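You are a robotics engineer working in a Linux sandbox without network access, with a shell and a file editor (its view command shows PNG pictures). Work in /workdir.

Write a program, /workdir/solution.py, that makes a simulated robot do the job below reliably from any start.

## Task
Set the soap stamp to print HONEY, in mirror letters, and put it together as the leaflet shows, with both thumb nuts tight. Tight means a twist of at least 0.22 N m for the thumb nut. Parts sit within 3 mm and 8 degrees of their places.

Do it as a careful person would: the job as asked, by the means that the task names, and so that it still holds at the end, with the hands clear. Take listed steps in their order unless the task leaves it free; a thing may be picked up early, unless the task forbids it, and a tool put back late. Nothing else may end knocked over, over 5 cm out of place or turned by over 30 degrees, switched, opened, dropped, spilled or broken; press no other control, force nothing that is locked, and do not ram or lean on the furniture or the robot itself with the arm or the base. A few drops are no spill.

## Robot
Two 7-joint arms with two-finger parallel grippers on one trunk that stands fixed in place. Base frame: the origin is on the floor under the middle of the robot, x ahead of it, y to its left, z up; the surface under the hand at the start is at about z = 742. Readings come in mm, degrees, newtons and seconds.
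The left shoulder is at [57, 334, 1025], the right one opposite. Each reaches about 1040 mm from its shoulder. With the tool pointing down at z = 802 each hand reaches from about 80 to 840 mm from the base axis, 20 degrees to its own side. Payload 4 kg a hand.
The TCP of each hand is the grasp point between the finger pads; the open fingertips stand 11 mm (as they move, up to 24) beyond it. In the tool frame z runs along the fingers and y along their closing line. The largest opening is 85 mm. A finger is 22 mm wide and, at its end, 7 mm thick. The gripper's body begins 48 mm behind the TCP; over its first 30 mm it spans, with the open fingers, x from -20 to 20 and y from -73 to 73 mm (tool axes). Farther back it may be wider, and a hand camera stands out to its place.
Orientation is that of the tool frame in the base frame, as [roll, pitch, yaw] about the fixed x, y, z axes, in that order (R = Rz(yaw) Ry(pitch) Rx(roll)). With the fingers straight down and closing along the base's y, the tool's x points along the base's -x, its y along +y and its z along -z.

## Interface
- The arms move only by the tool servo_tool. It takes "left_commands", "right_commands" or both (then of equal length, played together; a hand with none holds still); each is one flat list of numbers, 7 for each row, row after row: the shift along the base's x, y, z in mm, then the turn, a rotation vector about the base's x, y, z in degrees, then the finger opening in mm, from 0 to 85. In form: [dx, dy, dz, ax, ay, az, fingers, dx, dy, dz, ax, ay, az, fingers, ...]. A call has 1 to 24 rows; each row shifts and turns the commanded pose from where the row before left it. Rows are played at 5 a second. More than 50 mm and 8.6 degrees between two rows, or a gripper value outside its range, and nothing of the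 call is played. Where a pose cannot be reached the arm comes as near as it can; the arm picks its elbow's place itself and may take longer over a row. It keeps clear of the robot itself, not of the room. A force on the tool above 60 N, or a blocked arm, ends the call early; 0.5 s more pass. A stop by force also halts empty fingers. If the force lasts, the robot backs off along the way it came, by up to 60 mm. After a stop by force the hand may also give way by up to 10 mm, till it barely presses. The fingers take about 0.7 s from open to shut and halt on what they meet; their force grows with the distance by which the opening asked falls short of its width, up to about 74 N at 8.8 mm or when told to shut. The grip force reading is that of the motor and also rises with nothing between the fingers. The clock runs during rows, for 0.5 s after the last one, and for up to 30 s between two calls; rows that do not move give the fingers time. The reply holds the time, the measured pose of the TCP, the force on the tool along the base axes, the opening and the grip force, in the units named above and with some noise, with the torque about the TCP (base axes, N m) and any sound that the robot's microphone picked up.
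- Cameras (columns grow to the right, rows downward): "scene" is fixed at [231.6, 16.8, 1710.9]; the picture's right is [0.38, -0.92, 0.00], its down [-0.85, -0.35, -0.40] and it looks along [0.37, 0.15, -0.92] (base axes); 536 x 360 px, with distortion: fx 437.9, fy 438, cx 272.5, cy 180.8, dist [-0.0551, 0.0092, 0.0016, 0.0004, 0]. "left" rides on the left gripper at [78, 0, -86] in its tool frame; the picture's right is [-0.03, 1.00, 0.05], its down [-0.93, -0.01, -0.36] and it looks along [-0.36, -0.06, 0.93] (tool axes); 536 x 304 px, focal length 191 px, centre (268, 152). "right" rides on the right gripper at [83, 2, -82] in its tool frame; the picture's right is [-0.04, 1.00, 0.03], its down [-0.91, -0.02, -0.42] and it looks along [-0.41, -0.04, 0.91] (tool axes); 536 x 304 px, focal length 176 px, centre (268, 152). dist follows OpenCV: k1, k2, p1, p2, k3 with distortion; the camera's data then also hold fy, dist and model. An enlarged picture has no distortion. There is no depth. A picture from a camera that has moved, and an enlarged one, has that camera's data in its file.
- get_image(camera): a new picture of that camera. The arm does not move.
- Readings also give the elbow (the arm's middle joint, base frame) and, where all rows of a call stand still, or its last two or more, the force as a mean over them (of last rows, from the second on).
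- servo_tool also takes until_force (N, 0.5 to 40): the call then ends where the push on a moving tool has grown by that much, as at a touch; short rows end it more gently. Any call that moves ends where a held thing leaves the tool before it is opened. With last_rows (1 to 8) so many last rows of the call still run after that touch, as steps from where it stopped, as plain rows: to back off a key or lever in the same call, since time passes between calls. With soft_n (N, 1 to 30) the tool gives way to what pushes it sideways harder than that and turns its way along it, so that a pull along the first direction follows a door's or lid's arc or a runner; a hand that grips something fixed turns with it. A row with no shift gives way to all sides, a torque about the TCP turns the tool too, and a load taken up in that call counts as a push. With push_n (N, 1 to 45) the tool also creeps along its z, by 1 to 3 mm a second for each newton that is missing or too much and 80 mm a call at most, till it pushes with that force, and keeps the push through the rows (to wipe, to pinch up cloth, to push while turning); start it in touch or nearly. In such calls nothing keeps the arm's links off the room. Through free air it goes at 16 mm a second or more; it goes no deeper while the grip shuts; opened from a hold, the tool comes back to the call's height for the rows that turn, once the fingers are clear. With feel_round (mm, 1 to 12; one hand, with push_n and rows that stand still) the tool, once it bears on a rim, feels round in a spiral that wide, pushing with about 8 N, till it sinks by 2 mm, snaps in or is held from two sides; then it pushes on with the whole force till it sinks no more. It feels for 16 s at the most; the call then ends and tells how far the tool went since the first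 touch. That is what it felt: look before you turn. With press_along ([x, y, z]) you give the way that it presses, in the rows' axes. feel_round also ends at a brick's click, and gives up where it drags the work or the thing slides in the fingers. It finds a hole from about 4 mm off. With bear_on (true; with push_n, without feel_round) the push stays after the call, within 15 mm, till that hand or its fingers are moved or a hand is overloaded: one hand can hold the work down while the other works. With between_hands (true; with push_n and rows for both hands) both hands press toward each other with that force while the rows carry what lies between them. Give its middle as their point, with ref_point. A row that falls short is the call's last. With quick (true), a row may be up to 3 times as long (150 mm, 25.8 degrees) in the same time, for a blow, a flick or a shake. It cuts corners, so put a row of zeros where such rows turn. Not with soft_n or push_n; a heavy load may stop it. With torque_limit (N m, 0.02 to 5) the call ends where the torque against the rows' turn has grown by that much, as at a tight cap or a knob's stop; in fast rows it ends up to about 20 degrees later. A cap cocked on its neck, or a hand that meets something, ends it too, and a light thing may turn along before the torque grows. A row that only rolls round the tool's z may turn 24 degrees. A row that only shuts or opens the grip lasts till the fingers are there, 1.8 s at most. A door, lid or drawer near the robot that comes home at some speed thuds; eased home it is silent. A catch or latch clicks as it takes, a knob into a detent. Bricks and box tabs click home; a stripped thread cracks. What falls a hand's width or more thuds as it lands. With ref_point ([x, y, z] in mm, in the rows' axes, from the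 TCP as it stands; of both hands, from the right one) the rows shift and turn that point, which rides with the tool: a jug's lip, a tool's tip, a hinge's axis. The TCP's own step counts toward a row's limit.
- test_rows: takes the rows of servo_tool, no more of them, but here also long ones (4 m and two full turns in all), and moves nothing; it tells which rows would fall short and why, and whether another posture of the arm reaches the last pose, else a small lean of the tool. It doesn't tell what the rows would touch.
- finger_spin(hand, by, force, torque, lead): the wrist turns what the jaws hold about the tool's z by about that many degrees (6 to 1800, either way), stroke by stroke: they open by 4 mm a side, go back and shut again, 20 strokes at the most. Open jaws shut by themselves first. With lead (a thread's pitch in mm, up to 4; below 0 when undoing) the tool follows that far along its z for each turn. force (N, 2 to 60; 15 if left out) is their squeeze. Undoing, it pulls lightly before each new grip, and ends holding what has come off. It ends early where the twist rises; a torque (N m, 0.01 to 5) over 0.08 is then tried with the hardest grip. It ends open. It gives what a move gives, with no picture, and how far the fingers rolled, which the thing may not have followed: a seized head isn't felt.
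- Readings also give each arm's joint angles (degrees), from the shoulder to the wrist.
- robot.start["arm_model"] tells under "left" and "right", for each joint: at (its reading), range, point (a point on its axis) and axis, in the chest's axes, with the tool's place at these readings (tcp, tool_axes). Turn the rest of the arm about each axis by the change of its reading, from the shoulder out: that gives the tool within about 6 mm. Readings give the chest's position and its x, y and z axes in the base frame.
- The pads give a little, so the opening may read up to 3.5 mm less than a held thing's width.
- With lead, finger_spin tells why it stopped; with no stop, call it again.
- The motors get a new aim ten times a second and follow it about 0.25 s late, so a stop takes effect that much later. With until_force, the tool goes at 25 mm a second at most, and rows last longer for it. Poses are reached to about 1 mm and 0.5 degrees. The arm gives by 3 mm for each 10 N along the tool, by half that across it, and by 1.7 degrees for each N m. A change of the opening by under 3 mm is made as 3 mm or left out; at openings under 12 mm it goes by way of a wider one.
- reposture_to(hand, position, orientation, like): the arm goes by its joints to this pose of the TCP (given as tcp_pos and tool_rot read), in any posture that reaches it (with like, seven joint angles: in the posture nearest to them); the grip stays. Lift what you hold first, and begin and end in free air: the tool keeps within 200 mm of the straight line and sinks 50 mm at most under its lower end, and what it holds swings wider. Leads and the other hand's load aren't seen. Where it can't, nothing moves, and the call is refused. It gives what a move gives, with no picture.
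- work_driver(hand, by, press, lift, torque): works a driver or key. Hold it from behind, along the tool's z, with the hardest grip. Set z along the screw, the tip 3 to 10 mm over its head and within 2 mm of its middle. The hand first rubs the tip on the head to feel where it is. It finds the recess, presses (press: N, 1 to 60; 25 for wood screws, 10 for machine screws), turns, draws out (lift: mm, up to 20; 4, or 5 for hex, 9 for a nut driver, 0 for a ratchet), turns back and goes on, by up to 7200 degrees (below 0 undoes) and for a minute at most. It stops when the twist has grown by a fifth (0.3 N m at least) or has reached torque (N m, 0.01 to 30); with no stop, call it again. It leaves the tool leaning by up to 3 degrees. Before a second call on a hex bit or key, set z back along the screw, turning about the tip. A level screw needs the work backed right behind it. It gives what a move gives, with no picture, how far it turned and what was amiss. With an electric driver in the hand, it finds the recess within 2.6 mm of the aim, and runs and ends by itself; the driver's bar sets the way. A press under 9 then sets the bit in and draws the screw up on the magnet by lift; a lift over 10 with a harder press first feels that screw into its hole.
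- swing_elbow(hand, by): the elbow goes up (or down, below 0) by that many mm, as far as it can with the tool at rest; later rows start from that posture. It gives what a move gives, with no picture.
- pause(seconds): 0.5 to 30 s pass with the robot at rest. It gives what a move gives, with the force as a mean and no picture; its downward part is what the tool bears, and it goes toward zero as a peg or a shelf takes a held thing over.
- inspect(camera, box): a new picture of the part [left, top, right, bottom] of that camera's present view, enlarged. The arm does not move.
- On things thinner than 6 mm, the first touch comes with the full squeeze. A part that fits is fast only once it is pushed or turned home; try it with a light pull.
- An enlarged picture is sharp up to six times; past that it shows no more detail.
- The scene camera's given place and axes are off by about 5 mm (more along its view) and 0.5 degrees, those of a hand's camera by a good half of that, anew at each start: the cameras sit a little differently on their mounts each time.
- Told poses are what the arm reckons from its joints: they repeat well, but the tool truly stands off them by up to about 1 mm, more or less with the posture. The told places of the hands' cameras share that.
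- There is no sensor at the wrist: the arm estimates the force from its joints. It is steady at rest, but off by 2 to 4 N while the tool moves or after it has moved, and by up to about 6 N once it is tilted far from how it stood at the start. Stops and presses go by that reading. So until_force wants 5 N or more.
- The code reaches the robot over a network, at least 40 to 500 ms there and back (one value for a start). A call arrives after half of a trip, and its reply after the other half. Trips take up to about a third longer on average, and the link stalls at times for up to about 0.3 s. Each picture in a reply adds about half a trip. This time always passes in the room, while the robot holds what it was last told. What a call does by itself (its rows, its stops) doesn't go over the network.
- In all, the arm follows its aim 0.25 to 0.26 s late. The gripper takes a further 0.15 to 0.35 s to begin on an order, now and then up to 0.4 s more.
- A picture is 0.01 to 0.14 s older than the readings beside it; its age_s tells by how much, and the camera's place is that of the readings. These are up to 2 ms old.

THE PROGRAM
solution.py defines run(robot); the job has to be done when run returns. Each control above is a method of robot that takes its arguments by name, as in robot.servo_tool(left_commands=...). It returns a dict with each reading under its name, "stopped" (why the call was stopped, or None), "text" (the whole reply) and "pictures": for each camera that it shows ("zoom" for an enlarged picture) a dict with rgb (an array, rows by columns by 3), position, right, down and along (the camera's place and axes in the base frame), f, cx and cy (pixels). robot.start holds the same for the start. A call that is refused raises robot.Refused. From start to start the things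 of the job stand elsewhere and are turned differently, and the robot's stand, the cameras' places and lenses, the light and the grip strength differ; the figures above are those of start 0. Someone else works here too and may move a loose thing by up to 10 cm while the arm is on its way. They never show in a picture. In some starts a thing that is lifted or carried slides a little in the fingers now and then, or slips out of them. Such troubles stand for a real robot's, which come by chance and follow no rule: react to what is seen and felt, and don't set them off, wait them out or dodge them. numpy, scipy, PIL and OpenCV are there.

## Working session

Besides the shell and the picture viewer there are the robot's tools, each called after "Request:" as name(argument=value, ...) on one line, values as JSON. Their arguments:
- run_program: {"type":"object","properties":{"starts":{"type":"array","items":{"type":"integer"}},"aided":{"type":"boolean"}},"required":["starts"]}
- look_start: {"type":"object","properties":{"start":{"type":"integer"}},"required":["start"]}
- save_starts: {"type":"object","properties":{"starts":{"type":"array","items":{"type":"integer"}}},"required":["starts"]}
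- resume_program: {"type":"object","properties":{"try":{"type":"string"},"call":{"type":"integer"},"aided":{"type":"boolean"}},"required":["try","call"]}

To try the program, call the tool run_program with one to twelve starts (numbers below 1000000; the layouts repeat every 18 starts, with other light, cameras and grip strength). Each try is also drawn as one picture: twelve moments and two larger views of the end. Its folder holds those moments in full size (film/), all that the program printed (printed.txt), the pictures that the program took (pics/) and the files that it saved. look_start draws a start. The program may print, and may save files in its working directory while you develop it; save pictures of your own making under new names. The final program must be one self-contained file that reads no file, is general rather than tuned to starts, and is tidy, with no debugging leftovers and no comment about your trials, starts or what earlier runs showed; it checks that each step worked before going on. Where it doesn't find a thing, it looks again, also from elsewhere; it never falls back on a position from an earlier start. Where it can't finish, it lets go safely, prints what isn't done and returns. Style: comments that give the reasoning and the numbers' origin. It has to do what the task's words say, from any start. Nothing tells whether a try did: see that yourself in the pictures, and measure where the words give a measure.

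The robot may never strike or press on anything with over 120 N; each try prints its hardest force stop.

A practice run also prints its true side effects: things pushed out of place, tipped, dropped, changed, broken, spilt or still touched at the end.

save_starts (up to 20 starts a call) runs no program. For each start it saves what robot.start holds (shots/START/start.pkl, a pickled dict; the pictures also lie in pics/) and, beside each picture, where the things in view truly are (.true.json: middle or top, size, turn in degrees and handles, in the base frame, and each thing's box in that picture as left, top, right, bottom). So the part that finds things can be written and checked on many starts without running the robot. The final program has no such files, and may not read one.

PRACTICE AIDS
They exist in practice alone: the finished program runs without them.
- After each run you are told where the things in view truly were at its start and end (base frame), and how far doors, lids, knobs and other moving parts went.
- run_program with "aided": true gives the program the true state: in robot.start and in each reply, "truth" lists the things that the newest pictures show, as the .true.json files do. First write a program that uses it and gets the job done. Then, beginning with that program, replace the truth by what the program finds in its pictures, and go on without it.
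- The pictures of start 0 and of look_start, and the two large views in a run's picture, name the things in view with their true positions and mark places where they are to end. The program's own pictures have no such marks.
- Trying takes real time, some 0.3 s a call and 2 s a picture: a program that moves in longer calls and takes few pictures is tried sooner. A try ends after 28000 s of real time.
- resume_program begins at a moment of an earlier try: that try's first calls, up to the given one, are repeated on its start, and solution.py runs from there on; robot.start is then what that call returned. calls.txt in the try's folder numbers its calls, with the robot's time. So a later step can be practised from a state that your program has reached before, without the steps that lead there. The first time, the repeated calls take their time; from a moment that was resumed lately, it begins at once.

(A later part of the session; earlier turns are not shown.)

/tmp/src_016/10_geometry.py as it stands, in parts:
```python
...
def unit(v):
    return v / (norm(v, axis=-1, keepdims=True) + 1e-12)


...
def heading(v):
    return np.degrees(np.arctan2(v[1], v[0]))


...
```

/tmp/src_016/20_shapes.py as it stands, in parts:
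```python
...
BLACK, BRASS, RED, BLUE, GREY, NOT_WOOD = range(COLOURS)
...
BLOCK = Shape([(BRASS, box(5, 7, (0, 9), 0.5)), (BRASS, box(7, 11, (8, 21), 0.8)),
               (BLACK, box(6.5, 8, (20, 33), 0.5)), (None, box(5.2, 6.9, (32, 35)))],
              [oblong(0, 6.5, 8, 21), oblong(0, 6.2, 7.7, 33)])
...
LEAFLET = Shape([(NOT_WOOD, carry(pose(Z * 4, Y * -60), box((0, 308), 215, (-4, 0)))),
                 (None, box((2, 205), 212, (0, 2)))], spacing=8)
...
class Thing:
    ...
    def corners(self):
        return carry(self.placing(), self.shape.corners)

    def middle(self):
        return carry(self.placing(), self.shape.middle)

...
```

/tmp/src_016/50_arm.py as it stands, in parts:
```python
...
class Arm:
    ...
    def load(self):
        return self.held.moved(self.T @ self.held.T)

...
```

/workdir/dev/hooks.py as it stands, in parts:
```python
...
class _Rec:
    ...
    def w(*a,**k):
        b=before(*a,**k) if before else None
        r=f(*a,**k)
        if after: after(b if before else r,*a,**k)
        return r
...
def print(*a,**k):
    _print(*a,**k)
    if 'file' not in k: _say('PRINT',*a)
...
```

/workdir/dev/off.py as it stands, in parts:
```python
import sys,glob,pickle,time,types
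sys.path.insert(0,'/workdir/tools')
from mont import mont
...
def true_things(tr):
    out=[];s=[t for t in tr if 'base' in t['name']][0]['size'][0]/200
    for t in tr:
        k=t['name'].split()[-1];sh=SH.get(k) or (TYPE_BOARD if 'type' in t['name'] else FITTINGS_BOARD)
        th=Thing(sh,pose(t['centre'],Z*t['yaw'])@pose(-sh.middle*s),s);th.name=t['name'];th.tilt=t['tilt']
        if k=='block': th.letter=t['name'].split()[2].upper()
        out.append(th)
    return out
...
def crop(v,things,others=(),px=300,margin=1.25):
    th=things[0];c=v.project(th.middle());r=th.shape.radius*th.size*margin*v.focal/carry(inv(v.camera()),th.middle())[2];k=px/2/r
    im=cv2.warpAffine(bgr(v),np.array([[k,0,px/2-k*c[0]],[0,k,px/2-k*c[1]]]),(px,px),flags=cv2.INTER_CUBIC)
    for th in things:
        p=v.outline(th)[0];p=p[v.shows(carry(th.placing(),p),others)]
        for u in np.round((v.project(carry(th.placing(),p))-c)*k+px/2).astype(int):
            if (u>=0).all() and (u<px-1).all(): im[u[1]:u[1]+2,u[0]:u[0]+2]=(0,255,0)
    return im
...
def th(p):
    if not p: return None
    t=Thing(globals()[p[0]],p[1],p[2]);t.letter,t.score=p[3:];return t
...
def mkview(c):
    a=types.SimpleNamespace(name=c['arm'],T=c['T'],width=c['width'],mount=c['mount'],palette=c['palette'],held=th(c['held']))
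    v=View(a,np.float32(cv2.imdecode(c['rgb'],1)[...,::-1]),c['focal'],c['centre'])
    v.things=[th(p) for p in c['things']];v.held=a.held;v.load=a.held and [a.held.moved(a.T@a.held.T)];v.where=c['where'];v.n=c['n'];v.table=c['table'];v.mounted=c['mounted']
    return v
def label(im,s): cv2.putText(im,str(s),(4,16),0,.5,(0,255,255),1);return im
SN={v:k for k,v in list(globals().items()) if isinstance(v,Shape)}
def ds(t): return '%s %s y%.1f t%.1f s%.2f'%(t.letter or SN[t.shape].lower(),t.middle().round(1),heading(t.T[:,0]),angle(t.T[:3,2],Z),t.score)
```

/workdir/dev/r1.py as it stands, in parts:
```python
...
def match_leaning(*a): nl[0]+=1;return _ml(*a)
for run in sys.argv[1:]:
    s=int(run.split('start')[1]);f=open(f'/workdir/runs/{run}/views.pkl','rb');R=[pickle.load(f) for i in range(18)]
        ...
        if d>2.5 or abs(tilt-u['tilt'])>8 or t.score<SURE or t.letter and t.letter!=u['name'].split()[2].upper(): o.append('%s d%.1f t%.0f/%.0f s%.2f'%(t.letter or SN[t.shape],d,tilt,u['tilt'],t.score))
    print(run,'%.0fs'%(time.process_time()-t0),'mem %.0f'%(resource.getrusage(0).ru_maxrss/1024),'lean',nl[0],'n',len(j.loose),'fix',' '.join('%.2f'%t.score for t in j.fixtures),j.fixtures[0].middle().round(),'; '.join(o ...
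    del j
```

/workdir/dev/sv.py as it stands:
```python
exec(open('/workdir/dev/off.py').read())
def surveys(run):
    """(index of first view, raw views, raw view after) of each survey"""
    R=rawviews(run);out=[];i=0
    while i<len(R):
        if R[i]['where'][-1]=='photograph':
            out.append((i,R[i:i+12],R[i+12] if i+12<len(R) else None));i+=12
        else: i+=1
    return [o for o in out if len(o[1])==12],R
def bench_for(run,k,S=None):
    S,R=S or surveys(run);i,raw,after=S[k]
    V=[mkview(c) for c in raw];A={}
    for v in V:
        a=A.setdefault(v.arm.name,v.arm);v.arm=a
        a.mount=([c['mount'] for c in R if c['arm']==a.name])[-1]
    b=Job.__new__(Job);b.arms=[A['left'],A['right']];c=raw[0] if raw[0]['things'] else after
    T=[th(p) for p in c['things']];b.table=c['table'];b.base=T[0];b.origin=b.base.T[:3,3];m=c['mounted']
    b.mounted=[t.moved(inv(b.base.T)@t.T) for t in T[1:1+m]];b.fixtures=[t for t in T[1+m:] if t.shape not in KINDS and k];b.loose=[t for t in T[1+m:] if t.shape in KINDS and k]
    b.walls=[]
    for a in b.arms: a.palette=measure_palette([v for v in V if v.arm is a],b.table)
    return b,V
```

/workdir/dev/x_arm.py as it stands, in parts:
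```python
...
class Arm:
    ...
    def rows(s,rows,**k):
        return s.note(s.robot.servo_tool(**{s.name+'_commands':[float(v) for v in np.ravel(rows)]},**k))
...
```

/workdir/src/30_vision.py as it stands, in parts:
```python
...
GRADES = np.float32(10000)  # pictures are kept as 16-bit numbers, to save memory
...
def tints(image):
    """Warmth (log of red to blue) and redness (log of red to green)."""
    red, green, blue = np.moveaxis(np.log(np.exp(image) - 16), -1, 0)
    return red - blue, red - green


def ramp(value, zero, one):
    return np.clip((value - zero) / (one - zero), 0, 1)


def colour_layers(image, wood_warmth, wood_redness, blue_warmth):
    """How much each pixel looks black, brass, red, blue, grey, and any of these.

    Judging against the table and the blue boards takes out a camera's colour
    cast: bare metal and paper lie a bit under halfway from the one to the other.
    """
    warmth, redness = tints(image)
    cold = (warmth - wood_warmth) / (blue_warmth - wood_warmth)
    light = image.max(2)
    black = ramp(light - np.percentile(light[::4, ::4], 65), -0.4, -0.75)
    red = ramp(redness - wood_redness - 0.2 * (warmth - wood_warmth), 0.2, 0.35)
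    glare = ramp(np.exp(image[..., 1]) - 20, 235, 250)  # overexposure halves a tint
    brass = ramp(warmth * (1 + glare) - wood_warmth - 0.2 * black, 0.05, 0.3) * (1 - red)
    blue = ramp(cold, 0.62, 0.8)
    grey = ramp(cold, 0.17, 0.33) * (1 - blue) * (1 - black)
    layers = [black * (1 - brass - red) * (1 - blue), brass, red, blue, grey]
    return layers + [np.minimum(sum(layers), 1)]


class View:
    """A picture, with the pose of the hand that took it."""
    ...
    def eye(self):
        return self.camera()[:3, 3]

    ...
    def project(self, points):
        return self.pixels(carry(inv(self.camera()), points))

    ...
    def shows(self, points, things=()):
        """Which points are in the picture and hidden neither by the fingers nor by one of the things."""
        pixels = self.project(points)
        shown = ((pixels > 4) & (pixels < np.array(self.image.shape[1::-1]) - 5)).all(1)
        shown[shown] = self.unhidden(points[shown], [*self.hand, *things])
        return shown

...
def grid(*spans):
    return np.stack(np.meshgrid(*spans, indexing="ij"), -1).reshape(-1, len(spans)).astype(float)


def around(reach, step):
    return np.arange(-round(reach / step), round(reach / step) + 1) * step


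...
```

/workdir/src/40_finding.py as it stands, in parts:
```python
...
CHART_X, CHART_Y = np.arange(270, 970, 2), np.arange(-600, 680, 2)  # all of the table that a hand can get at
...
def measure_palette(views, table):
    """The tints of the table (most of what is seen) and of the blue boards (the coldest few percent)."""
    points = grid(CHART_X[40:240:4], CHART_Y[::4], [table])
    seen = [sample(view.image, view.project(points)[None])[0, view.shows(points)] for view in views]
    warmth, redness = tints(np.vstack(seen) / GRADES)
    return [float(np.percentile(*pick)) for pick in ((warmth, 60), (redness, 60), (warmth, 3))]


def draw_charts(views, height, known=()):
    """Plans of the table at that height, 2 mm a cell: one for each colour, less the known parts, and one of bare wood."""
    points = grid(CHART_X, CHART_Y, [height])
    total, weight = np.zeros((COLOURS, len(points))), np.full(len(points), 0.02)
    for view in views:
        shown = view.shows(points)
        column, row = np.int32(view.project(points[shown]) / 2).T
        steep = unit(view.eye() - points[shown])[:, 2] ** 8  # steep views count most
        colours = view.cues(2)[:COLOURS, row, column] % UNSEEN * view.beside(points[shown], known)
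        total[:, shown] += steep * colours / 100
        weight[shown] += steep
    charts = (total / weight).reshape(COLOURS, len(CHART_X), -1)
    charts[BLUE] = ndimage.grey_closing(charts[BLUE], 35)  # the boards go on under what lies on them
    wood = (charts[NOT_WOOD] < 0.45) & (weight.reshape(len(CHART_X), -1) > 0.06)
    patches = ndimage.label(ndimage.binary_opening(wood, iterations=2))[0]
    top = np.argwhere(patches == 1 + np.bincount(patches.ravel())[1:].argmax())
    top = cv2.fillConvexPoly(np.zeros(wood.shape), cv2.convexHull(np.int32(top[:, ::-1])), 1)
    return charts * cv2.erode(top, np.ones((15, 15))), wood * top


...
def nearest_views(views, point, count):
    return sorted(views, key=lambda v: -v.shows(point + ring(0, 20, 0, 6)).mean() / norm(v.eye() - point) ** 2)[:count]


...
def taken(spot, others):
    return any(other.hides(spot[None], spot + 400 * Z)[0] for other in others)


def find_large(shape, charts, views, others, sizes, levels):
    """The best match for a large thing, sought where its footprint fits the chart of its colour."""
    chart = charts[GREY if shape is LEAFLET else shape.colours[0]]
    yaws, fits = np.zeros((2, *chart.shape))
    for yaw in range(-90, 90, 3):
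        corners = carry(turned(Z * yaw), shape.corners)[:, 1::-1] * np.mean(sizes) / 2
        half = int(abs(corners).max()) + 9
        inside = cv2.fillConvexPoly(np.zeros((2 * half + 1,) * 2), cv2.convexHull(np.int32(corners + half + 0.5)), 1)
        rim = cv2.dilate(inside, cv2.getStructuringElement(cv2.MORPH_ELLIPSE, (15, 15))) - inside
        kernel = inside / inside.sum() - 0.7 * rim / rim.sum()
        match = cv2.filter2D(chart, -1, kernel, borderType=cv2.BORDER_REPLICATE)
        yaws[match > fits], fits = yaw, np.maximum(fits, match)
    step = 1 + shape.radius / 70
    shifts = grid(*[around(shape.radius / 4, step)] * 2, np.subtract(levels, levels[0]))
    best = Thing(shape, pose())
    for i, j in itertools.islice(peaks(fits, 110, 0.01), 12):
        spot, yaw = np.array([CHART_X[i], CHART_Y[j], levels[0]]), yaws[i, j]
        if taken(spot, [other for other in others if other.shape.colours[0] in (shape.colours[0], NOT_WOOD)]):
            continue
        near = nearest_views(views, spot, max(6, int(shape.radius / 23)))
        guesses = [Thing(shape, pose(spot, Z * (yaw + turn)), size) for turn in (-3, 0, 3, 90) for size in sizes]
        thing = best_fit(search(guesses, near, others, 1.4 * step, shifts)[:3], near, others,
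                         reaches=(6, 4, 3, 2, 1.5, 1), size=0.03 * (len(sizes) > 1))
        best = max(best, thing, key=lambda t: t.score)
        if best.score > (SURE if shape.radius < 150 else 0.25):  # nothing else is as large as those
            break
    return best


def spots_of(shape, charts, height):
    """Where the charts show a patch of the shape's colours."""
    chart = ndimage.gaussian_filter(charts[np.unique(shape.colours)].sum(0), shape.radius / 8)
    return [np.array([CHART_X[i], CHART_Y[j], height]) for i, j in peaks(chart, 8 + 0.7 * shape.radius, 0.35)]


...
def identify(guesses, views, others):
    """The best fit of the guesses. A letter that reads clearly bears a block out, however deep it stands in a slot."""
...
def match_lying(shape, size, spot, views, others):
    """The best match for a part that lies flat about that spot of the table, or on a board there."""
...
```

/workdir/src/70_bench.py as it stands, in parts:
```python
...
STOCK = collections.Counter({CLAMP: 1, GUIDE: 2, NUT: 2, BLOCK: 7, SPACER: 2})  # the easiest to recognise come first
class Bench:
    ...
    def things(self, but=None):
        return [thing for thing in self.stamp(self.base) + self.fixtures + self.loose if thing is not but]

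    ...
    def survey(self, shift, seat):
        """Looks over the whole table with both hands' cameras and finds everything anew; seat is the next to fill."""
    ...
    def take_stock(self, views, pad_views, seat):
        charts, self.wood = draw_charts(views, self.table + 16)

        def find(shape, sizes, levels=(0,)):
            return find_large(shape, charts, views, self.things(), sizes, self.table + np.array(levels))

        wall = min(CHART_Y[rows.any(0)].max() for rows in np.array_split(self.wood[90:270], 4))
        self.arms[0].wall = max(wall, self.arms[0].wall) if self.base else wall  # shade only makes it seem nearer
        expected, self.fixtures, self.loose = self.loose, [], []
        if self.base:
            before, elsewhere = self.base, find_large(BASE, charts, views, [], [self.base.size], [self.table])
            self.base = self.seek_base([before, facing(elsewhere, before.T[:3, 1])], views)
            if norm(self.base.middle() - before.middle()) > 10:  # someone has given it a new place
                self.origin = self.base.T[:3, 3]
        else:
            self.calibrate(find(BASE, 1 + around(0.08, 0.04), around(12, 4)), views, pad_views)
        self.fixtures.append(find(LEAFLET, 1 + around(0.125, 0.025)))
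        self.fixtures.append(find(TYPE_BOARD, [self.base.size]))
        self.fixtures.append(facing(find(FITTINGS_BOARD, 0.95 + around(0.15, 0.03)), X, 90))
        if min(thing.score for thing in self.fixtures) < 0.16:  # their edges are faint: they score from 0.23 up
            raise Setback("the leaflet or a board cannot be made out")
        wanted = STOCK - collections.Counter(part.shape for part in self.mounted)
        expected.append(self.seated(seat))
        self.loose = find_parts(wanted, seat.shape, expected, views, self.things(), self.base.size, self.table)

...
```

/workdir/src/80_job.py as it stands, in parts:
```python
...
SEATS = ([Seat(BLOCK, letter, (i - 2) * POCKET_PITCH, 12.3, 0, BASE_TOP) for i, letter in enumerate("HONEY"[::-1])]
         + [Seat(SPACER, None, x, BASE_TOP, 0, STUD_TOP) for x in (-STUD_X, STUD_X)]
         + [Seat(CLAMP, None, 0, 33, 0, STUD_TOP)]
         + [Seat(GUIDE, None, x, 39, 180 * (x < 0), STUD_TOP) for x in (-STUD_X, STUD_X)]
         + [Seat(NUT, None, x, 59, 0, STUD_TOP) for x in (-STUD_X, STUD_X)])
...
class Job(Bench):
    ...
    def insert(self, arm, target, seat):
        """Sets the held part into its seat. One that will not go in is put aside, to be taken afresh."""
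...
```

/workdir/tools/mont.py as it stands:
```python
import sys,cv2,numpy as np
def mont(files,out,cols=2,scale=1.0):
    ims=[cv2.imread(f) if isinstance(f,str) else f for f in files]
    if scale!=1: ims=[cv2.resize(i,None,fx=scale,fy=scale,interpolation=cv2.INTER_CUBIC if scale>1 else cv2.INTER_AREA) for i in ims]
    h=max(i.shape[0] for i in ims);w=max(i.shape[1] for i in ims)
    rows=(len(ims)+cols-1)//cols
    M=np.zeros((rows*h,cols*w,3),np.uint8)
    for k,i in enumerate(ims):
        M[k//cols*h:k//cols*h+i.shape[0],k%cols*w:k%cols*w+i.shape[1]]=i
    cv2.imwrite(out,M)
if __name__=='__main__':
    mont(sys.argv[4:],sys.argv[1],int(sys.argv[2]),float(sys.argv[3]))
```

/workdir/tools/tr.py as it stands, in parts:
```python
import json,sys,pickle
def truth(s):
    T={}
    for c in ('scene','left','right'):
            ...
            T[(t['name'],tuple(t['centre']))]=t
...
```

View /workdir/pics/c1.png

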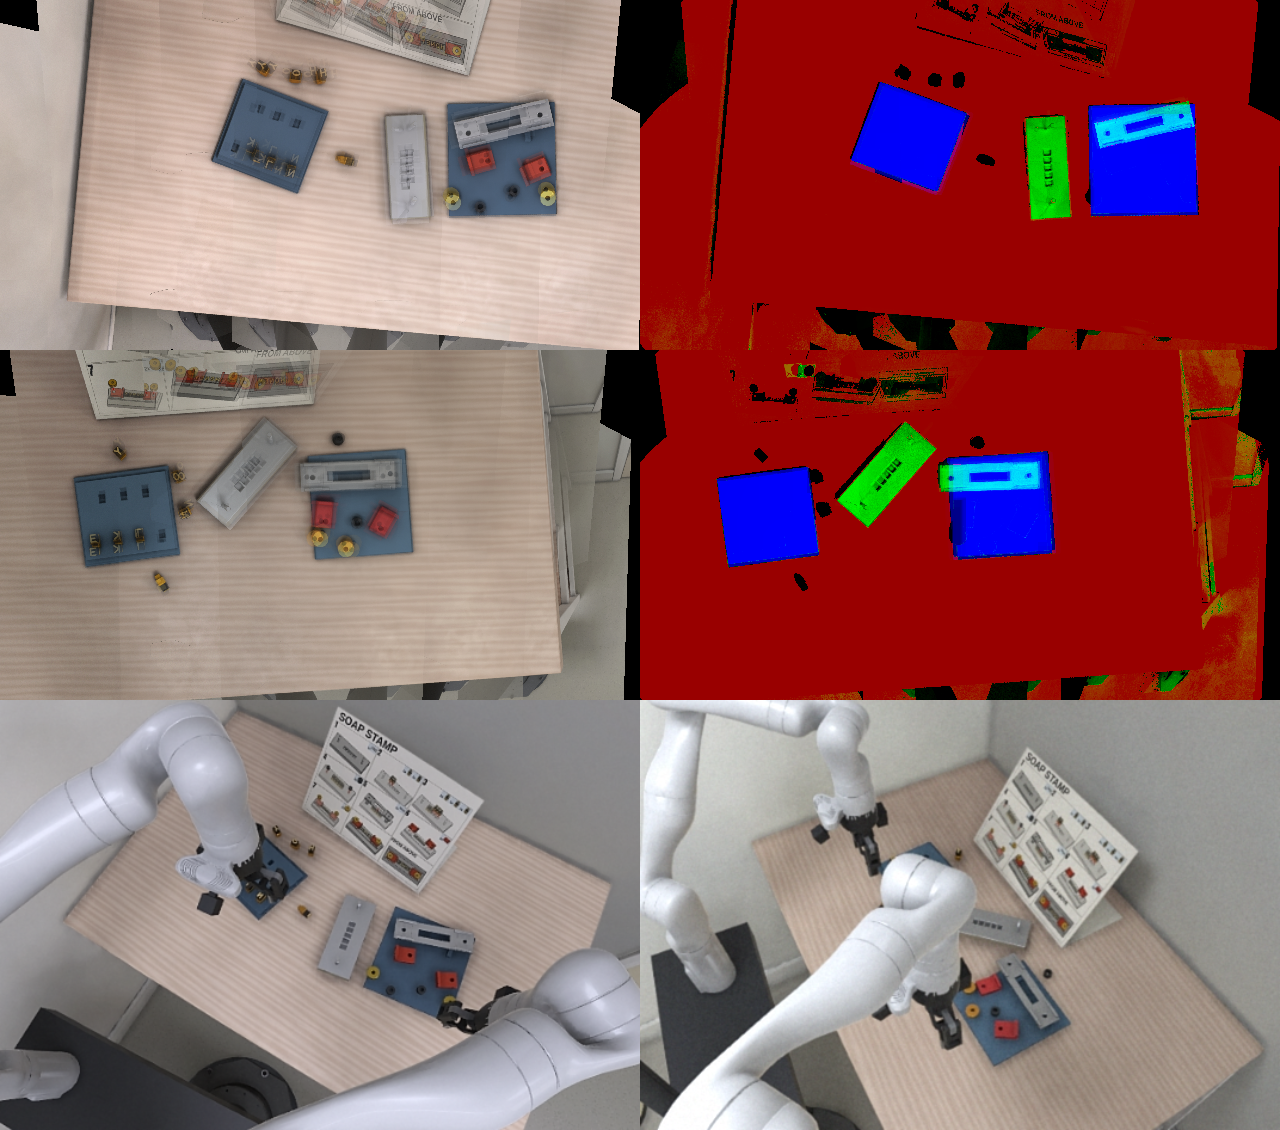

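```bash
cd /workdir && cat > dev/c2.py <<'E'
# caches ortho pictures (log image) of all first surveys
exec(open('/workdir/dev/sv.py').read())
import os
os.makedirs('/workdir/dev/ortho',exist_ok=True)
def firstviews(d):
    s=int(d.split('start')[1])
    if os.path.exists(d+'/views.pkl'):
        f=open(d+'/views.pkl','rb');R=[pickle.load(f) for i in range(18)][6:];return s,[mkview(c) for c in R]
    s,A,V=load(d);return s,[v for v in V if v.tag=='survey']
if __name__=='__main__':
  for d in sorted(glob.glob('/workdir/runs/0*'),reverse=True):
    s=int(d.split('start')[1]);out=f'/workdir/dev/ortho/{s}.pkl'
    if os.path.exists(out) or s%2!=int(sys.argv[1]): continue
    try: s,V=firstviews(d)
    except Exception as e: continue
    b=[t for t in truth(s) if 'base' in t['name']][0];table=b['centre'][2]-b['size'][2]/2
    P=grid(CHART_X,np.arange(-600,860,2),[table]);O={}
    for h in ('left','right'):
        tot=np.zeros((len(P),3));w=np.zeros(len(P))+1e-12;own=[v for v in V if v.arm.name==h]
        for v in own:
            m=v.shows(P);c,r=np.int32(v.project(P[m])).T;k=unit(v.eye()-P[m])[:,2]**8;tot[m]+=k[:,None]*v.image[r,c]/GRADES;w[m]+=k
        O[h]=np.float32(tot/w[:,None]).reshape(len(CHART_X),-1,3),measure_palette(own,table)
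    pickle.dump(O,open(out,'wb'));print(d[14:],np.round(O['left'][1],2),end='; ',flush=True)
E
python dev/c2.py 0 & python dev/c2.py 1; wait; cat > /tmp/a.py <<'E'
import pickle,glob,cv2,numpy as np
S=sorted(int(f.split('/')[-1][:-4]) for f in glob.glob('/workdir/dev/ortho/*'));ims=[]
for L in range(18):
    s=[s for s in S if s%18==L][-1];a=pickle.load(open(f'/workdir/dev/ortho/{s}.pkl','rb'))['left'][0]
    im=np.uint8(np.clip(np.exp(a)-20,0,255))[::-1,::-1,::-1][:,:380].copy()
    for y in range(200,900,100): cv2.line(im,((858-y)//2,335),((858-y)//2,350),(0,0,255),1);cv2.putText(im,str(y),((858-y)//2-12,332),0,.4,(0,0,255),1)
    cv2.putText(im,f'{s} L{L}',(5,20),0,.6,(0,0,255),2);ims.append(cv2.resize(im,None,fx=.8,fy=.8,interpolation=cv2.INTER_AREA))
cv2.imwrite('/workdir/pics/c2.png',np.vstack([np.hstack(ims[i:i+6]) for i in (0,6,12)]))
E
python /tmp/a.py
```

```text
020_start37 [ 0.26  0.09 -0.34]; 020_start36 [ 0.25  0.01 -0.42]; 020_start35 [ 0.19  0.1  -0.43]; 020_start22 [ 0.34  0.15 -0.23]; 020_start31 [ 0.19  0.13 -0.39]; 016_start32 [ 0.33  0.13 -0.34]; 020_start29 [ 0.36  0.1  -0.34]; 016_start30 [ 0.31  0.14 -0.28]; 020_start27 [ 0.37  0.07 -0.36]; 016_start28 [ 0.36  0.12 -0.33]; 020_start21 [ 0.28  0.12 -0.39]; 016_start26 [ 0.38  0.07 -0.32]; 016_start51 [ 0.32  0.17 -0.33]; 016_start24 [ 0.36  0.06 -0.31]; 016_start25 [ 0.25  0.09 -0.45]; 015_start8 [ 0.38  0.1  -0.34]; 016_start23 [ 0.23  0.14 -0.34]; 015_start4 [ 0.2   0.06 -0.4 ]; 015_start9 [ 0.28  0.06 -0.41]; 014_start2 [ 0.35  0.12 -0.26]; 015_start3 [ 0.25  0.11 -0.37]; 014_start0 [ 0.26  0.03 -0.38]; 015_start17 [ 0.3   0.12 -0.35]; 012_start16 [ 0.28  0.11 -0.32]; 015_start11 [ 0.27  0.   -0.31]; 008_start6 [ 0.23  0.04 -0.43]; 015_start1 [ 0.17  0.   -0.4 ]; 014_start13 [ 0.21  0.08 -0.46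]; 008_start18 [ 0.3   0.16 -0.36]; 008_start7 [ 0.38  0.12 -0.4 ]; 008_start10 [ 0.23  0.04 -0.46]; 008_start5 [ 0.21  0.12 -0.35]; 008_start19 [ 0.26  0.12 -0.39]; 
```

View /workdir/pics/c2.png

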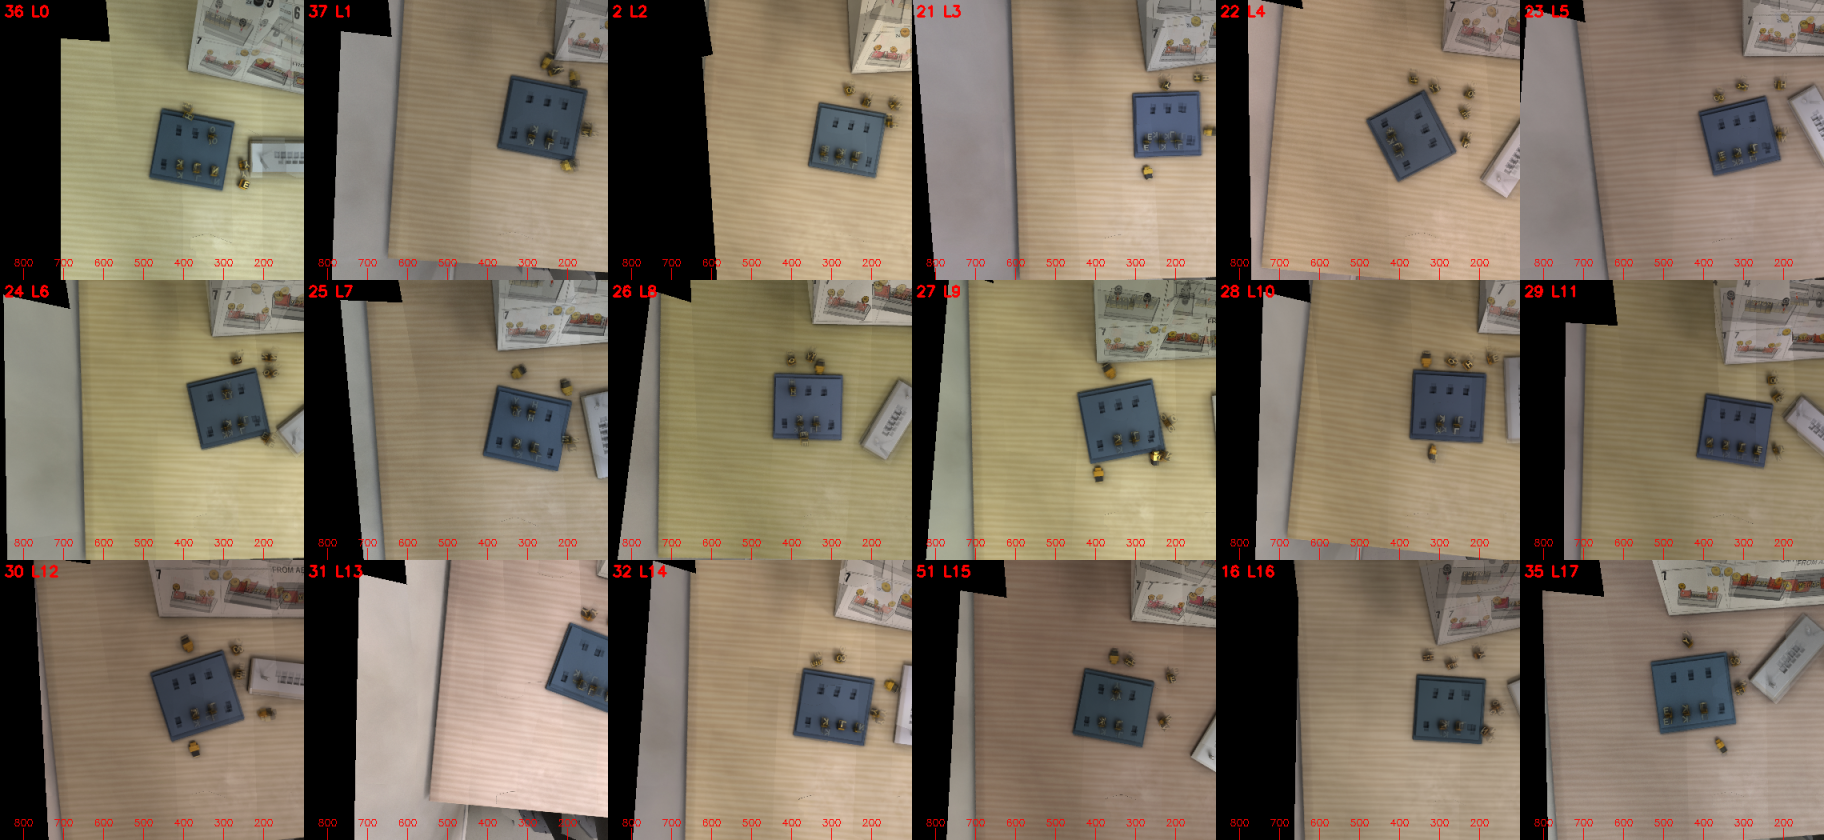

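```bash
cd /workdir && cat > /tmp/a.py <<'E'
exec(open('/workdir/dev/off.py').read())
S=sorted(int(f.split('/')[-1][:-4]) for f in glob.glob('/workdir/dev/ortho/*'))
YY=np.arange(-600,860,2)
LF={0:(850,280),1:(880,150),2:(860,170),3:(860,190),4:(900,200),5:(900,200),6:(900,220),7:(860,280),8:(900,240),9:(840,300),10:(890,130),11:(830,250),12:(890,330),13:(900,-50),14:(880,180),15:(880,200),16:(840,220),17:(890,380)}
WL={1:660,3:630,4:750,5:720,6:690,7:730,8:755,9:740,10:690,12:765,13:560,14:690,15:730}
for s in S:
    a,p=pickle.load(open(f'/workdir/dev/ortho/{s}.pkl','rb'))['left'];a=np.maximum(a,3);w,r=tints(a)
    def at(x,y,n,top=0):
        m=(abs(CHART_X[:,None]-x)<n)&(abs(YY-y)<n)&(a[...,0]>3.01)
        if not m.any(): return np.array([np.nan]*2)
        m&=a[...,2]>=np.percentile(a[...,2][m],top)
        return np.array([np.median(w[m]),np.median(r[m])])-p[:2]
    T=truth(s);b=[t for t in T if 'base' in t['name']][0]['centre'];m=abs(w-p[2])<.05
    print(s,np.round(p[:2],2),'paper',at(*LF[s%18],50,60),'wall',at(600,WL.get(s%18,999),14),'metal',at(*b[:2],35,30),'blue',np.array([p[2],np.median(r[m])])-p[:2],'sheen',at(380,250,30,70))
E
python /tmp/a.py
```

```text
0 [0.26 0.03] paper [-0.17 -0.01] wall [nan nan] metal [-0.26 -0.04] blue [-0.64 -0.21] sheen [-0.05 -0.  ]
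1 [0.17 0.  ] paper [-0.15 -0.  ] wall [nan nan] metal [-0.25 -0.03] blue [-0.56 -0.22] sheen [-0.05 -0.01]
2 [0.35 0.12] paper [-0.17 -0.06] wall [nan nan] metal [-0.26 -0.1 ] blue [-0.61 -0.27] sheen [-0.06 -0.02]
3 [0.25 0.11] paper [-0.23 -0.12] wall [nan nan] metal [-0.31 -0.14] blue [-0.62 -0.27] sheen [-0.06 -0.02]
4 [0.2  0.06] paper [-0.16 -0.04] wall [nan nan] metal [-0.26 -0.08] blue [-0.59 -0.22] sheen [-0.05 -0.01]
5 [0.21 0.12] paper [-0.17 -0.1 ] wall [nan nan] metal [-0.24 -0.13] blue [-0.56 -0.29] sheen [-0.03 -0.01]
6 [0.23 0.04] paper [-0.19 -0.07] wall [nan nan] metal [-0.29 -0.1 ] blue [-0.67 -0.29] sheen [-0.04 -0.01]
7 [0.38 0.12] paper [-0.28 -0.05] wall [nan nan] metal [-0.39 -0.07] blue [-0.78 -0.28] sheen [-0.06 -0.01]
8 [0.38 0.1 ] paper [-0.27 -0.05] wall [nan nan] metal [-0.36 -0.07] blue [-0.72 -0.25] sheen [-0.07 -0.01]
9 [0.28 0.06] paper [-0.24 -0.07] wall [nan nan] metal [-0.31 -0.09] blue [-0.68 -0.29] sheen [-0.07 -0.01]
10 [0.23 0.04] paper [-0.23 -0.04] wall [nan nan] metal [-0.3  -0.06] blue [-0.7  -0.28] sheen [-0.05 -0.  ]
11 [0.27 0.  ] paper [-0.17 -0.03] wall [nan nan] metal [-0.26 -0.06] blue [-0.57 -0.25] sheen [-0.07 -0.01]
13 [0.21 0.08] paper [-0.23 -0.06] wall [-0.19 -0.04] metal [-0.31 -0.08] blue [-0.67 -0.23] sheen [-0.05 -0.01]
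16 [0.28 0.11] paper [-0.15 -0.04] wall [nan nan] metal [-0.24 -0.09] blue [-0.6 -0.3] sheen [-0.04 -0.01]
17 [0.3  0.12] paper [-0.22 -0.03] wall [nan nan] metal [-0.31 -0.07] blue [-0.64 -0.24] sheen [-0.06 -0.01]
18 [0.3  0.16] paper [-0.24 -0.1 ] wall [nan nan] metal [-0.31 -0.12] blue [-0.66 -0.3 ] sheen [-0.04 -0.01]
19 [0.26 0.12] paper [-0.17 -0.03] wall [nan nan] metal [-0.24 -0.05] blue [-0.65 -0.21] sheen [-0.04 -0.01]
21 [0.28 0.12] paper [-0.26 -0.1 ] wall [-0.23 -0.06] metal [-0.35 -0.12] blue [-0.68 -0.25] sheen [-0.08 -0.02]
22 [0.34 0.15] paper [-0.18 -0.04] wall [-0.16 -0.04] metal [-0.28 -0.08] blue [-0.57 -0.23] sheen [-0.06 -0.01]
23 [0.23 0.14] paper [-0.15 -0.08] wall [-0.16 -0.08] metal [-0.25 -0.11] blue [-0.56 -0.24] sheen [-0.03 -0.01]
24 [0.36 0.06] paper [-0.27 -0.05] wall [-0.27 -0.06] metal [-0.38 -0.08] blue [-0.67 -0.24] sheen [-0.07 -0.01]
25 [0.25 0.09] paper [-0.25 -0.09] wall [-0.22 -0.1 ] metal [-0.32 -0.12] blue [-0.7 -0.3] sheen [-0.08 -0.02]
26 [0.38 0.07] paper [-0.27 -0.03] wall [-0.27 -0.03] metal [-0.36 -0.05] blue [-0.7  -0.18] sheen [-0.07 -0.01]
27 [0.37 0.07] paper [-0.28 -0.09] wall [-0.26 -0.09] metal [-0.36 -0.09] blue [-0.73 -0.27] sheen [-0.09 -0.01]
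28 [0.36 0.12] paper [-0.27 -0.07] wall [-0.26 -0.07] metal [-0.36 -0.1 ] blue [-0.69 -0.23] sheen [-0.08 -0.02]
29 [0.36 0.1 ] paper [-0.27 -0.04] wall [nan nan] metal [-0.36 -0.07] blue [-0.69 -0.2 ] sheen [-0.1  -0.01]
30 [0.31 0.14] paper [-0.14 -0.04] wall [-0.14 -0.03] metal [-0.22 -0.06] blue [-0.59 -0.23] sheen [-0.04 -0.01]
31 [0.19 0.13] paper [-0.09 -0.07] wall [-0.07 -0.06] metal [-0.16 -0.1 ] blue [-0.58 -0.31] sheen [-0.03 -0.01]
32 [0.33 0.13] paper [-0.22 -0.07] wall [-0.23 -0.07] metal [-0.32 -0.1 ] blue [-0.67 -0.27] sheen [-0.08 -0.02]
35 [0.19 0.1 ] paper [-0.09 -0.08] wall [nan nan] metal [-0.2  -0.11] blue [-0.62 -0.34] sheen [-0.04 -0.01]
36 [0.25 0.01] paper [-0.23 -0.05] wall [nan nan] metal [-0.31 -0.07] blue [-0.67 -0.28] sheen [-0.06 -0.01]
37 [0.26 0.09] paper [-0.2  -0.07] wall [-0.21 -0.07] metal [-0.29 -0.1 ] blue [-0.59 -0.27] sheen [-0.06 -0.01]
51 [0.32 0.17] paper [-0.2  -0.12] wall [-0.19 -0.11] metal [-0.3  -0.16] blue [-0.65 -0.36] sheen [-0.08 -0.04]
```

```bash
cd /workdir && python - <<'E'
import sys;sys.path.insert(0,'/workdir/tools');from ed import *
sub('30','''    cast: bare metal and paper lie a bit under halfway from the one to the other.
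''','''    cast: bare metal is about 0.35 warmer than the boards, whatever the wood.
''')
sub('30','''    grey = ramp(cold, 0.17, 0.33) * (1 - blue) * (1 - black)
''','''    grey = ramp((wood_warmth - warmth) / max(wood_warmth - blue_warmth - 0.35, 0.15), 0.33, 0.6) * (1 - blue) * (1 - black)
''')
sub('40','''    chart = charts[GREY if shape is LEAFLET else shape.colours[0]]
''','''    chart = charts[shape.colours[0]]
    if shape.colours[0] != GREY:  # a board goes on under what lies on it, and the leaflet between its pictures
        chart = ndimage.grey_closing(chart, 35)
''')
sub('40','''    charts[BLUE] = ndimage.grey_closing(charts[BLUE], 35)  # the boards go on under what lies on them
''','')
sub('40','''        if taken(spot, [other for other in others if other.shape.colours[0] in (shape.colours[0], NOT_WOOD)]):''',
'''        if taken(spot, [other for other in others if shape.colours[0] in (other.shape.colours[0], NOT_WOOD)]):''')
sub('70','''        wall = min(CHART_Y[rows.any(0)].max() for rows in np.array_split(self.wood[90:270], 4))
        self.arms[0].wall = max(wall, self.arms[0].wall) if self.base else wall  # shade only makes it seem nearer
''','')
sub('70','''        self.fixtures.append(find(LEAFLET, 1 + around(0.125, 0.025)))
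''','')
sub('70','''        if min(thing.score for thing in self.fixtures) < 0.16:''','''        charts = draw_charts(views, self.table + 16, self.things())[0]
        self.fixtures.append(find(LEAFLET, 1 + around(0.125, 0.025)))
        if min(thing.score for thing in self.fixtures) < 0.16:''')
sub('70','''        wanted = STOCK -''','''        # The wall can look like pale wood, so the hand keeps within 240 mm of the type board, which is all it needs.
        self.arms[0].wall = self.fixtures[0].corners()[:, 1].max() + 240
        wanted = STOCK -''')
sub('/workdir/dev/r1.py',"j.fixtures[0].middle().round()","j.fixtures[2].middle().round(),'%.0f'%heading(j.fixtures[2].T[:,0]),'b%.2f'%bs[0]")
sub('/workdir/dev/r1.py',"for run in sys.argv[1:]:","bs=[0];_c=Bench.calibrate\ndef _cal(s,b,*a): bs[0]=b.score;return _c(s,b,*a)\nBench.calibrate=_cal\nfor run in sys.argv[1:]:")
E
python dev/r1.py 020_start{31,21,22,27} 016_start{23,24,26,28} & python dev/r1.py 020_start{35,29,36,37} 016_start{25,30,32,51}; wait
```

```text
020_start35 107s mem 387 lean 1 n 14 fix 0.44 0.32 0.20 [935. 248. 852.] 4 b0.47 L d4.7 t0/0 s0.50
020_start31 120s mem 383 lean 0 n 14 fix 0.58 0.33 0.22 [963. -92. 868.] -16 b0.46 
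020_start29 44s mem 387 lean 0 n 14 fix 0.41 0.32 0.37 [868. 146. 875.] 4 b0.56 
020_start21 194s mem 401 lean 12 n 14 fix 0.52 0.32 0.28 [912.  19. 860.] 7 b0.52 BLOCK d0.7 t90/90 s0.31
020_start22 35s mem 401 lean 0 n 14 fix 0.46 0.40 0.34 [920.  62. 888.] -6 b0.56 K d38.2 t0/0 s0.47
020_start36 202s mem 387 lean 12 n 14 fix 0.40 0.37 0.39 [844. 176. 868.] -12 b0.49 E d13.8 t6/0 s0.41
020_start37 93s mem 389 lean 2 n 14 fix 0.40 0.37 0.26 [918.  49. 898.] -3 b0.50 
016_start25 48s mem 396 lean 0 n 14 fix 0.43 0.40 0.38 [909. 169. 880.] 4 b0.51 
020_start27 183s mem 403 lean 11 n 14 fix 0.48 0.32 0.29 [865. 174. 870.] 3 b0.52 BLOCK d2.8 t82/90 s0.37; L d200.8 t15/90 s0.30
016_start30 62s mem 396 lean 1 n 14 fix 0.46 0.37 0.32 [915. 199. 864.] -0 b0.52 K d7.9 t0/0 s0.42; L d2.6 t0/0 s0.55
Still running in the background as job /tmp/bash_jobs.1000/09ce6d8d08e6 (pid 8484).
```

```bash
sleep 100; cat /tmp/bash_jobs.1000/09ce6d8d08e6/stdout | tail -7; cd /workdir; for r in 21 22 27 36; do echo == $r; sed -n '1,/PLAN/p' runs/020_start$r/log.txt | grep -v "nut\|guide\|spacer\|clamp\|LEANING" | cut -c1-140; done
```

```text
016_start30 62s mem 396 lean 1 n 14 fix 0.46 0.37 0.32 [915. 199. 864.] -0 b0.52 K d7.9 t0/0 s0.42; L d2.6 t0/0 s0.55
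016_start23 41s mem 403 lean 0 n 14 fix 0.47 0.37 0.38 [922.  99. 870.] 0 b0.59 
016_start32 45s mem 402 lean 0 n 14 fix 0.46 0.31 0.35 [867.  29. 866.] -11 b0.54 
016_start24 50s mem 403 lean 0 n 14 fix 0.48 0.34 0.28 [943. 111. 886.] 3 b0.50 
016_start51 41s mem 402 lean 0 n 14 fix 0.45 0.38 0.37 [895. 101. 877.] -5 b0.60 
016_start26 41s mem 403 lean 0 n 14 fix 0.42 0.43 0.32 [957. 122. 882.] -1 b0.58 
016_start28 71s mem 403 lean 2 n 14 fix 0.43 0.37 0.30 [932. -28. 887.] -3 b0.48 GUIDE d1.5 t0/0 s0.40
== 21
[171 138 v17] STOCK table 740.2 size 0.926 wall 586
    base [664.7 -10.7 768. ] y-1.4 t0.0 s0.00
    leaflet [912.9  80.5 870.8] y7.6 t0.0 s0.29
    type_board [657.6 221.6 746.2] y-88.2 t0.0 s0.52
    fittings_board [ 658.6 -255.1  748.3] y-93.6 t0.0 s0.32
    N [639.8 111.8 749. ] y-3.5 t90.0 s0.73
    Y [752.2 227.4 755.1] y64.7 t0.0 s0.65
    H [768.  141.6 755.1] y2.6 t0.0 s0.63
    L [616.4 200.5 762.7] y90.7 t0.0 s0.52
    K [615.2 238.  762.6] y-88.3 t0.0 s0.50
    E [614.1 274.5 762.5] y91.4 t0.0 s0.45
    block [536.8 270.2 745.9] y-24.8 t90.0 s0.31
[171 138 v17] PLAN left Y [752.2 227.4 755.1] y64.7 t0.0 s0.65 -> Y [636.9 -10.  767.8] y-1.4 t0.0 s0.00 w14.8 tilt 0/0 tip [ 0.   0.  20.6]
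== 22
[167 134 v17] STOCK table 747.6 size 0.956 wall 652
    base [575.  112.3 776.3] y-33.8 t0.0 s0.00
    leaflet [919.7  62.3 887.6] y-6.2 t0.0 s0.32
    type_board [627.6 370.9 752.7] y27.3 t0.0 s0.46
    fittings_board [ 599.6 -148.6  756.1] y-97.0 t0.0 s0.40
    O [731.1 230.2 763.3] y61.9 t0.0 s0.66
    Y [743.6 315.1 763.8] y-55.5 t0.0 s0.65
    E [684.  242.2 763.8] y-63.9 t0.0 s0.60
    N [617.8 239.  764. ] y67.5 t0.0 s0.60
    L [591.6 400.3 771.5] y28.0 t0.0 s0.60
    H [763.1 365.6 762.7] y-6.5 t0.0 s0.59
    K [625.8 417.8 771.4] y-151.7 t0.0 s0.46
[167 134 v17] PLAN left Y [743.6 315.1 763.8] y-55.5 t0.0 s0.65 -> Y [551.1 128.3 776.1] y-33.8 t0.0 s0.00 w15.3 tilt 0/0 tip [ 0.   0.  21.
== 27
[170 144 v17] STOCK table 744.1 size 1.046 wall 678
    base [579.9  56.8 775.5] y-174.1 t0.0 s0.00
    leaflet [870.5 188.6 878.9] y2.8 t0.0 s0.32
    type_board [614.4 334.4 750.7] y-79.2 t0.0 s0.47
    fittings_board [ 602.3 -129.2  752.9] y-76.8 t0.0 s0.32
    O [610.5 220.9 761.7] y126.1 t0.0 s0.79
    block [738.4 364.  751.2] y149.9 t90.0 s0.59
    K [564.1 346.  770. ] y-78.3 t0.0 s0.54
    L [571.9 305.1 770.4] y100.4 t0.0 s0.51
    N [527.2 231.3 761.6] y60.2 t0.0 s0.49
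    block [482.1 390.5 751.7] y-89.5 t82.5 s0.38
    block [523.3 253.  751.8] y-86.1 t106.4 s0.32
[170 144 v17] PLAN left block [738.4 364.  751.2] y149.9 t90.0 s0.59 -> block [416.   -8.  751.5] y0.0 t90.0 s0.59 w23.0 tilt 0/0 tip [-3.1 
== 36
[165 110 v17] STOCK table 742.1 size 1.016 wall 668
    base [575.7 135.1 772.6] y-90.6 t0.0 s0.00
    leaflet [840.7 171.7 865. ] y-11.5 t0.0 s0.35
    type_board [593.8 378.3 745.8] y79.7 t0.0 s0.38
    fittings_board [ 578.1 -129.2  750.3] y-107.4 t0.0 s0.37
    Y [553.5 254.9 760.9] y101.9 t0.0 s0.57
    L [545.3 366.5 768.4] y80.0 t0.0 s0.54
    O [626.4 331.2 768.5] y79.8 t0.0 s0.53
    H [679.6 387.8 768.4] y154.3 t0.0 s0.49
    N [538.1 326.7 768.1] y79.0 t0.0 s0.49
    K [552.9 406.5 768.2] y-101.0 t0.0 s0.42
    E [507.7 250.8 745.8] y66.4 t0.0 s0.41
[165 110 v17] PLAN left Y [553.5 254.9 760.9] y101.9 t0.0 s0.57 -> Y [576.  165.6 772.4] y-90.6 t0.0 s0.00 w16.3 tilt 0/0 tip [ 0.   0.  22.
```

```bash
cd /workdir && cat > dev/fs.py <<'E'
# first survey, calibrated, with fixtures (cached)
exec(open('/workdir/dev/off.py').read())
import os
def first(run,fresh=False):
    global find_parts
    s=int(run.split('start')[1]);f=open(f'/workdir/runs/{run}/views.pkl','rb');R=[pickle.load(f) for i in range(18)]
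    j=Job(types.SimpleNamespace(start=pickle.load(open(f'/workdir/runs/{run}/rec.pkl','rb'))[0]));V=[]
    def nxt(arm,*a):
        c=R.pop(0);assert c['arm']==arm.name;arm.T=c['T'];arm.width=c['width']
        V.append(View(arm,np.float32(cv2.imdecode(c['rgb'],1)[...,::-1]),c['focal'],c['centre']));return V[-1]
    cache=f'/workdir/runs/{run}/first.pkl'
    if os.path.exists(cache) and not fresh:
        M,j.table,T=pickle.load(open(cache,'rb'));j.base,*j.fixtures=[th(p) for p in T];del R[:6]
        for a,m in zip(j.arms,M):
            a.mount,a.palette=m
            for i in range(6): nxt(a)
    else:
        Arm.look=Arm.picture=nxt;Arm.grip=Arm.rest=Bench.fly=Bench.park=lambda *a:None
        keep=find_parts;find_parts=lambda *a:[]
        try: j.survey((0,0),SEATS[0])
        except Setback as e: print(e)
        find_parts=keep
        pickle.dump(([(a.mount,a.palette) for a in j.arms],j.table,[(SN[t.shape],t.T,t.size,t.letter,t.score) for t in j.things()]),open(cache,'wb'))
    return j,V[-12:],true_things(truth(s))
E
cat > /tmp/a.py <<'E'
exec(open('/workdir/dev/fs.py').read())
rows=[]
for run,L in (('020_start36','E'),('020_start22','L'),('020_start27','H'),('020_start27','Y'),('020_start21','O')):
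    j,V,TT=first(run);t=[t for t in TT if t.letter==L][0];near=nearest_views(V,t.middle(),6)
    if not t.tilt:
        u=copy.copy(t);u.letter=None;print(run,ds(t),'->',ds(identify([u],V,j.things())),ds(match_lying(BLOCK,t.size,np.r_[t.middle()[:2],j.table],V,j.things())))
    else: t=match_lying(BLOCK,t.size,np.r_[t.middle()[:2],j.table],V,j.things());print(ds(t))
    print([s[:2] for s in spots_of(BLOCK,draw_charts(V,j.table+16,j.fixtures[2:])[0],j.table) if norm(s[:2]-t.middle()[:2])<40])
    rows.append(np.hstack([label(crop(v,[t],px=220,margin=1.8),run[-2:]+L) for v in near]))
cv2.imwrite('/workdir/pics/n2.png',np.vstack(rows))
E
python /tmp/a.py
```

```text
020_start36 E [508. 254. 759.] y68.0 t0.0 s0.00 -> E [508.  254.1 756.8] y69.1 t0.0 s0.40 E [508.1 255.3 760.3] y68.5 t0.0 s0.44
[array([510., 258.]), array([542., 240.])]
020_start22 L [592. 400. 771.] y27.0 t0.0 s0.00 -> L [591.6 400.2 771.6] y27.2 t0.0 s0.59 L [591.6 400.3 771.6] y27.9 t0.0 s0.60
[array([592., 402.]), array([626., 418.])]
block [482.7 389.9 751.9] y-34.7 t90.0 s0.36
[array([488., 390.]), array([466., 388.])]
block [523.4 253.6 754.5] y-87.6 t103.1 s0.28
[array([528., 256.]), array([526., 234.]), array([506., 254.])]
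block [537.  270.4 746.4] y-112.4 t90.0 s0.31
[array([538., 274.])]
```

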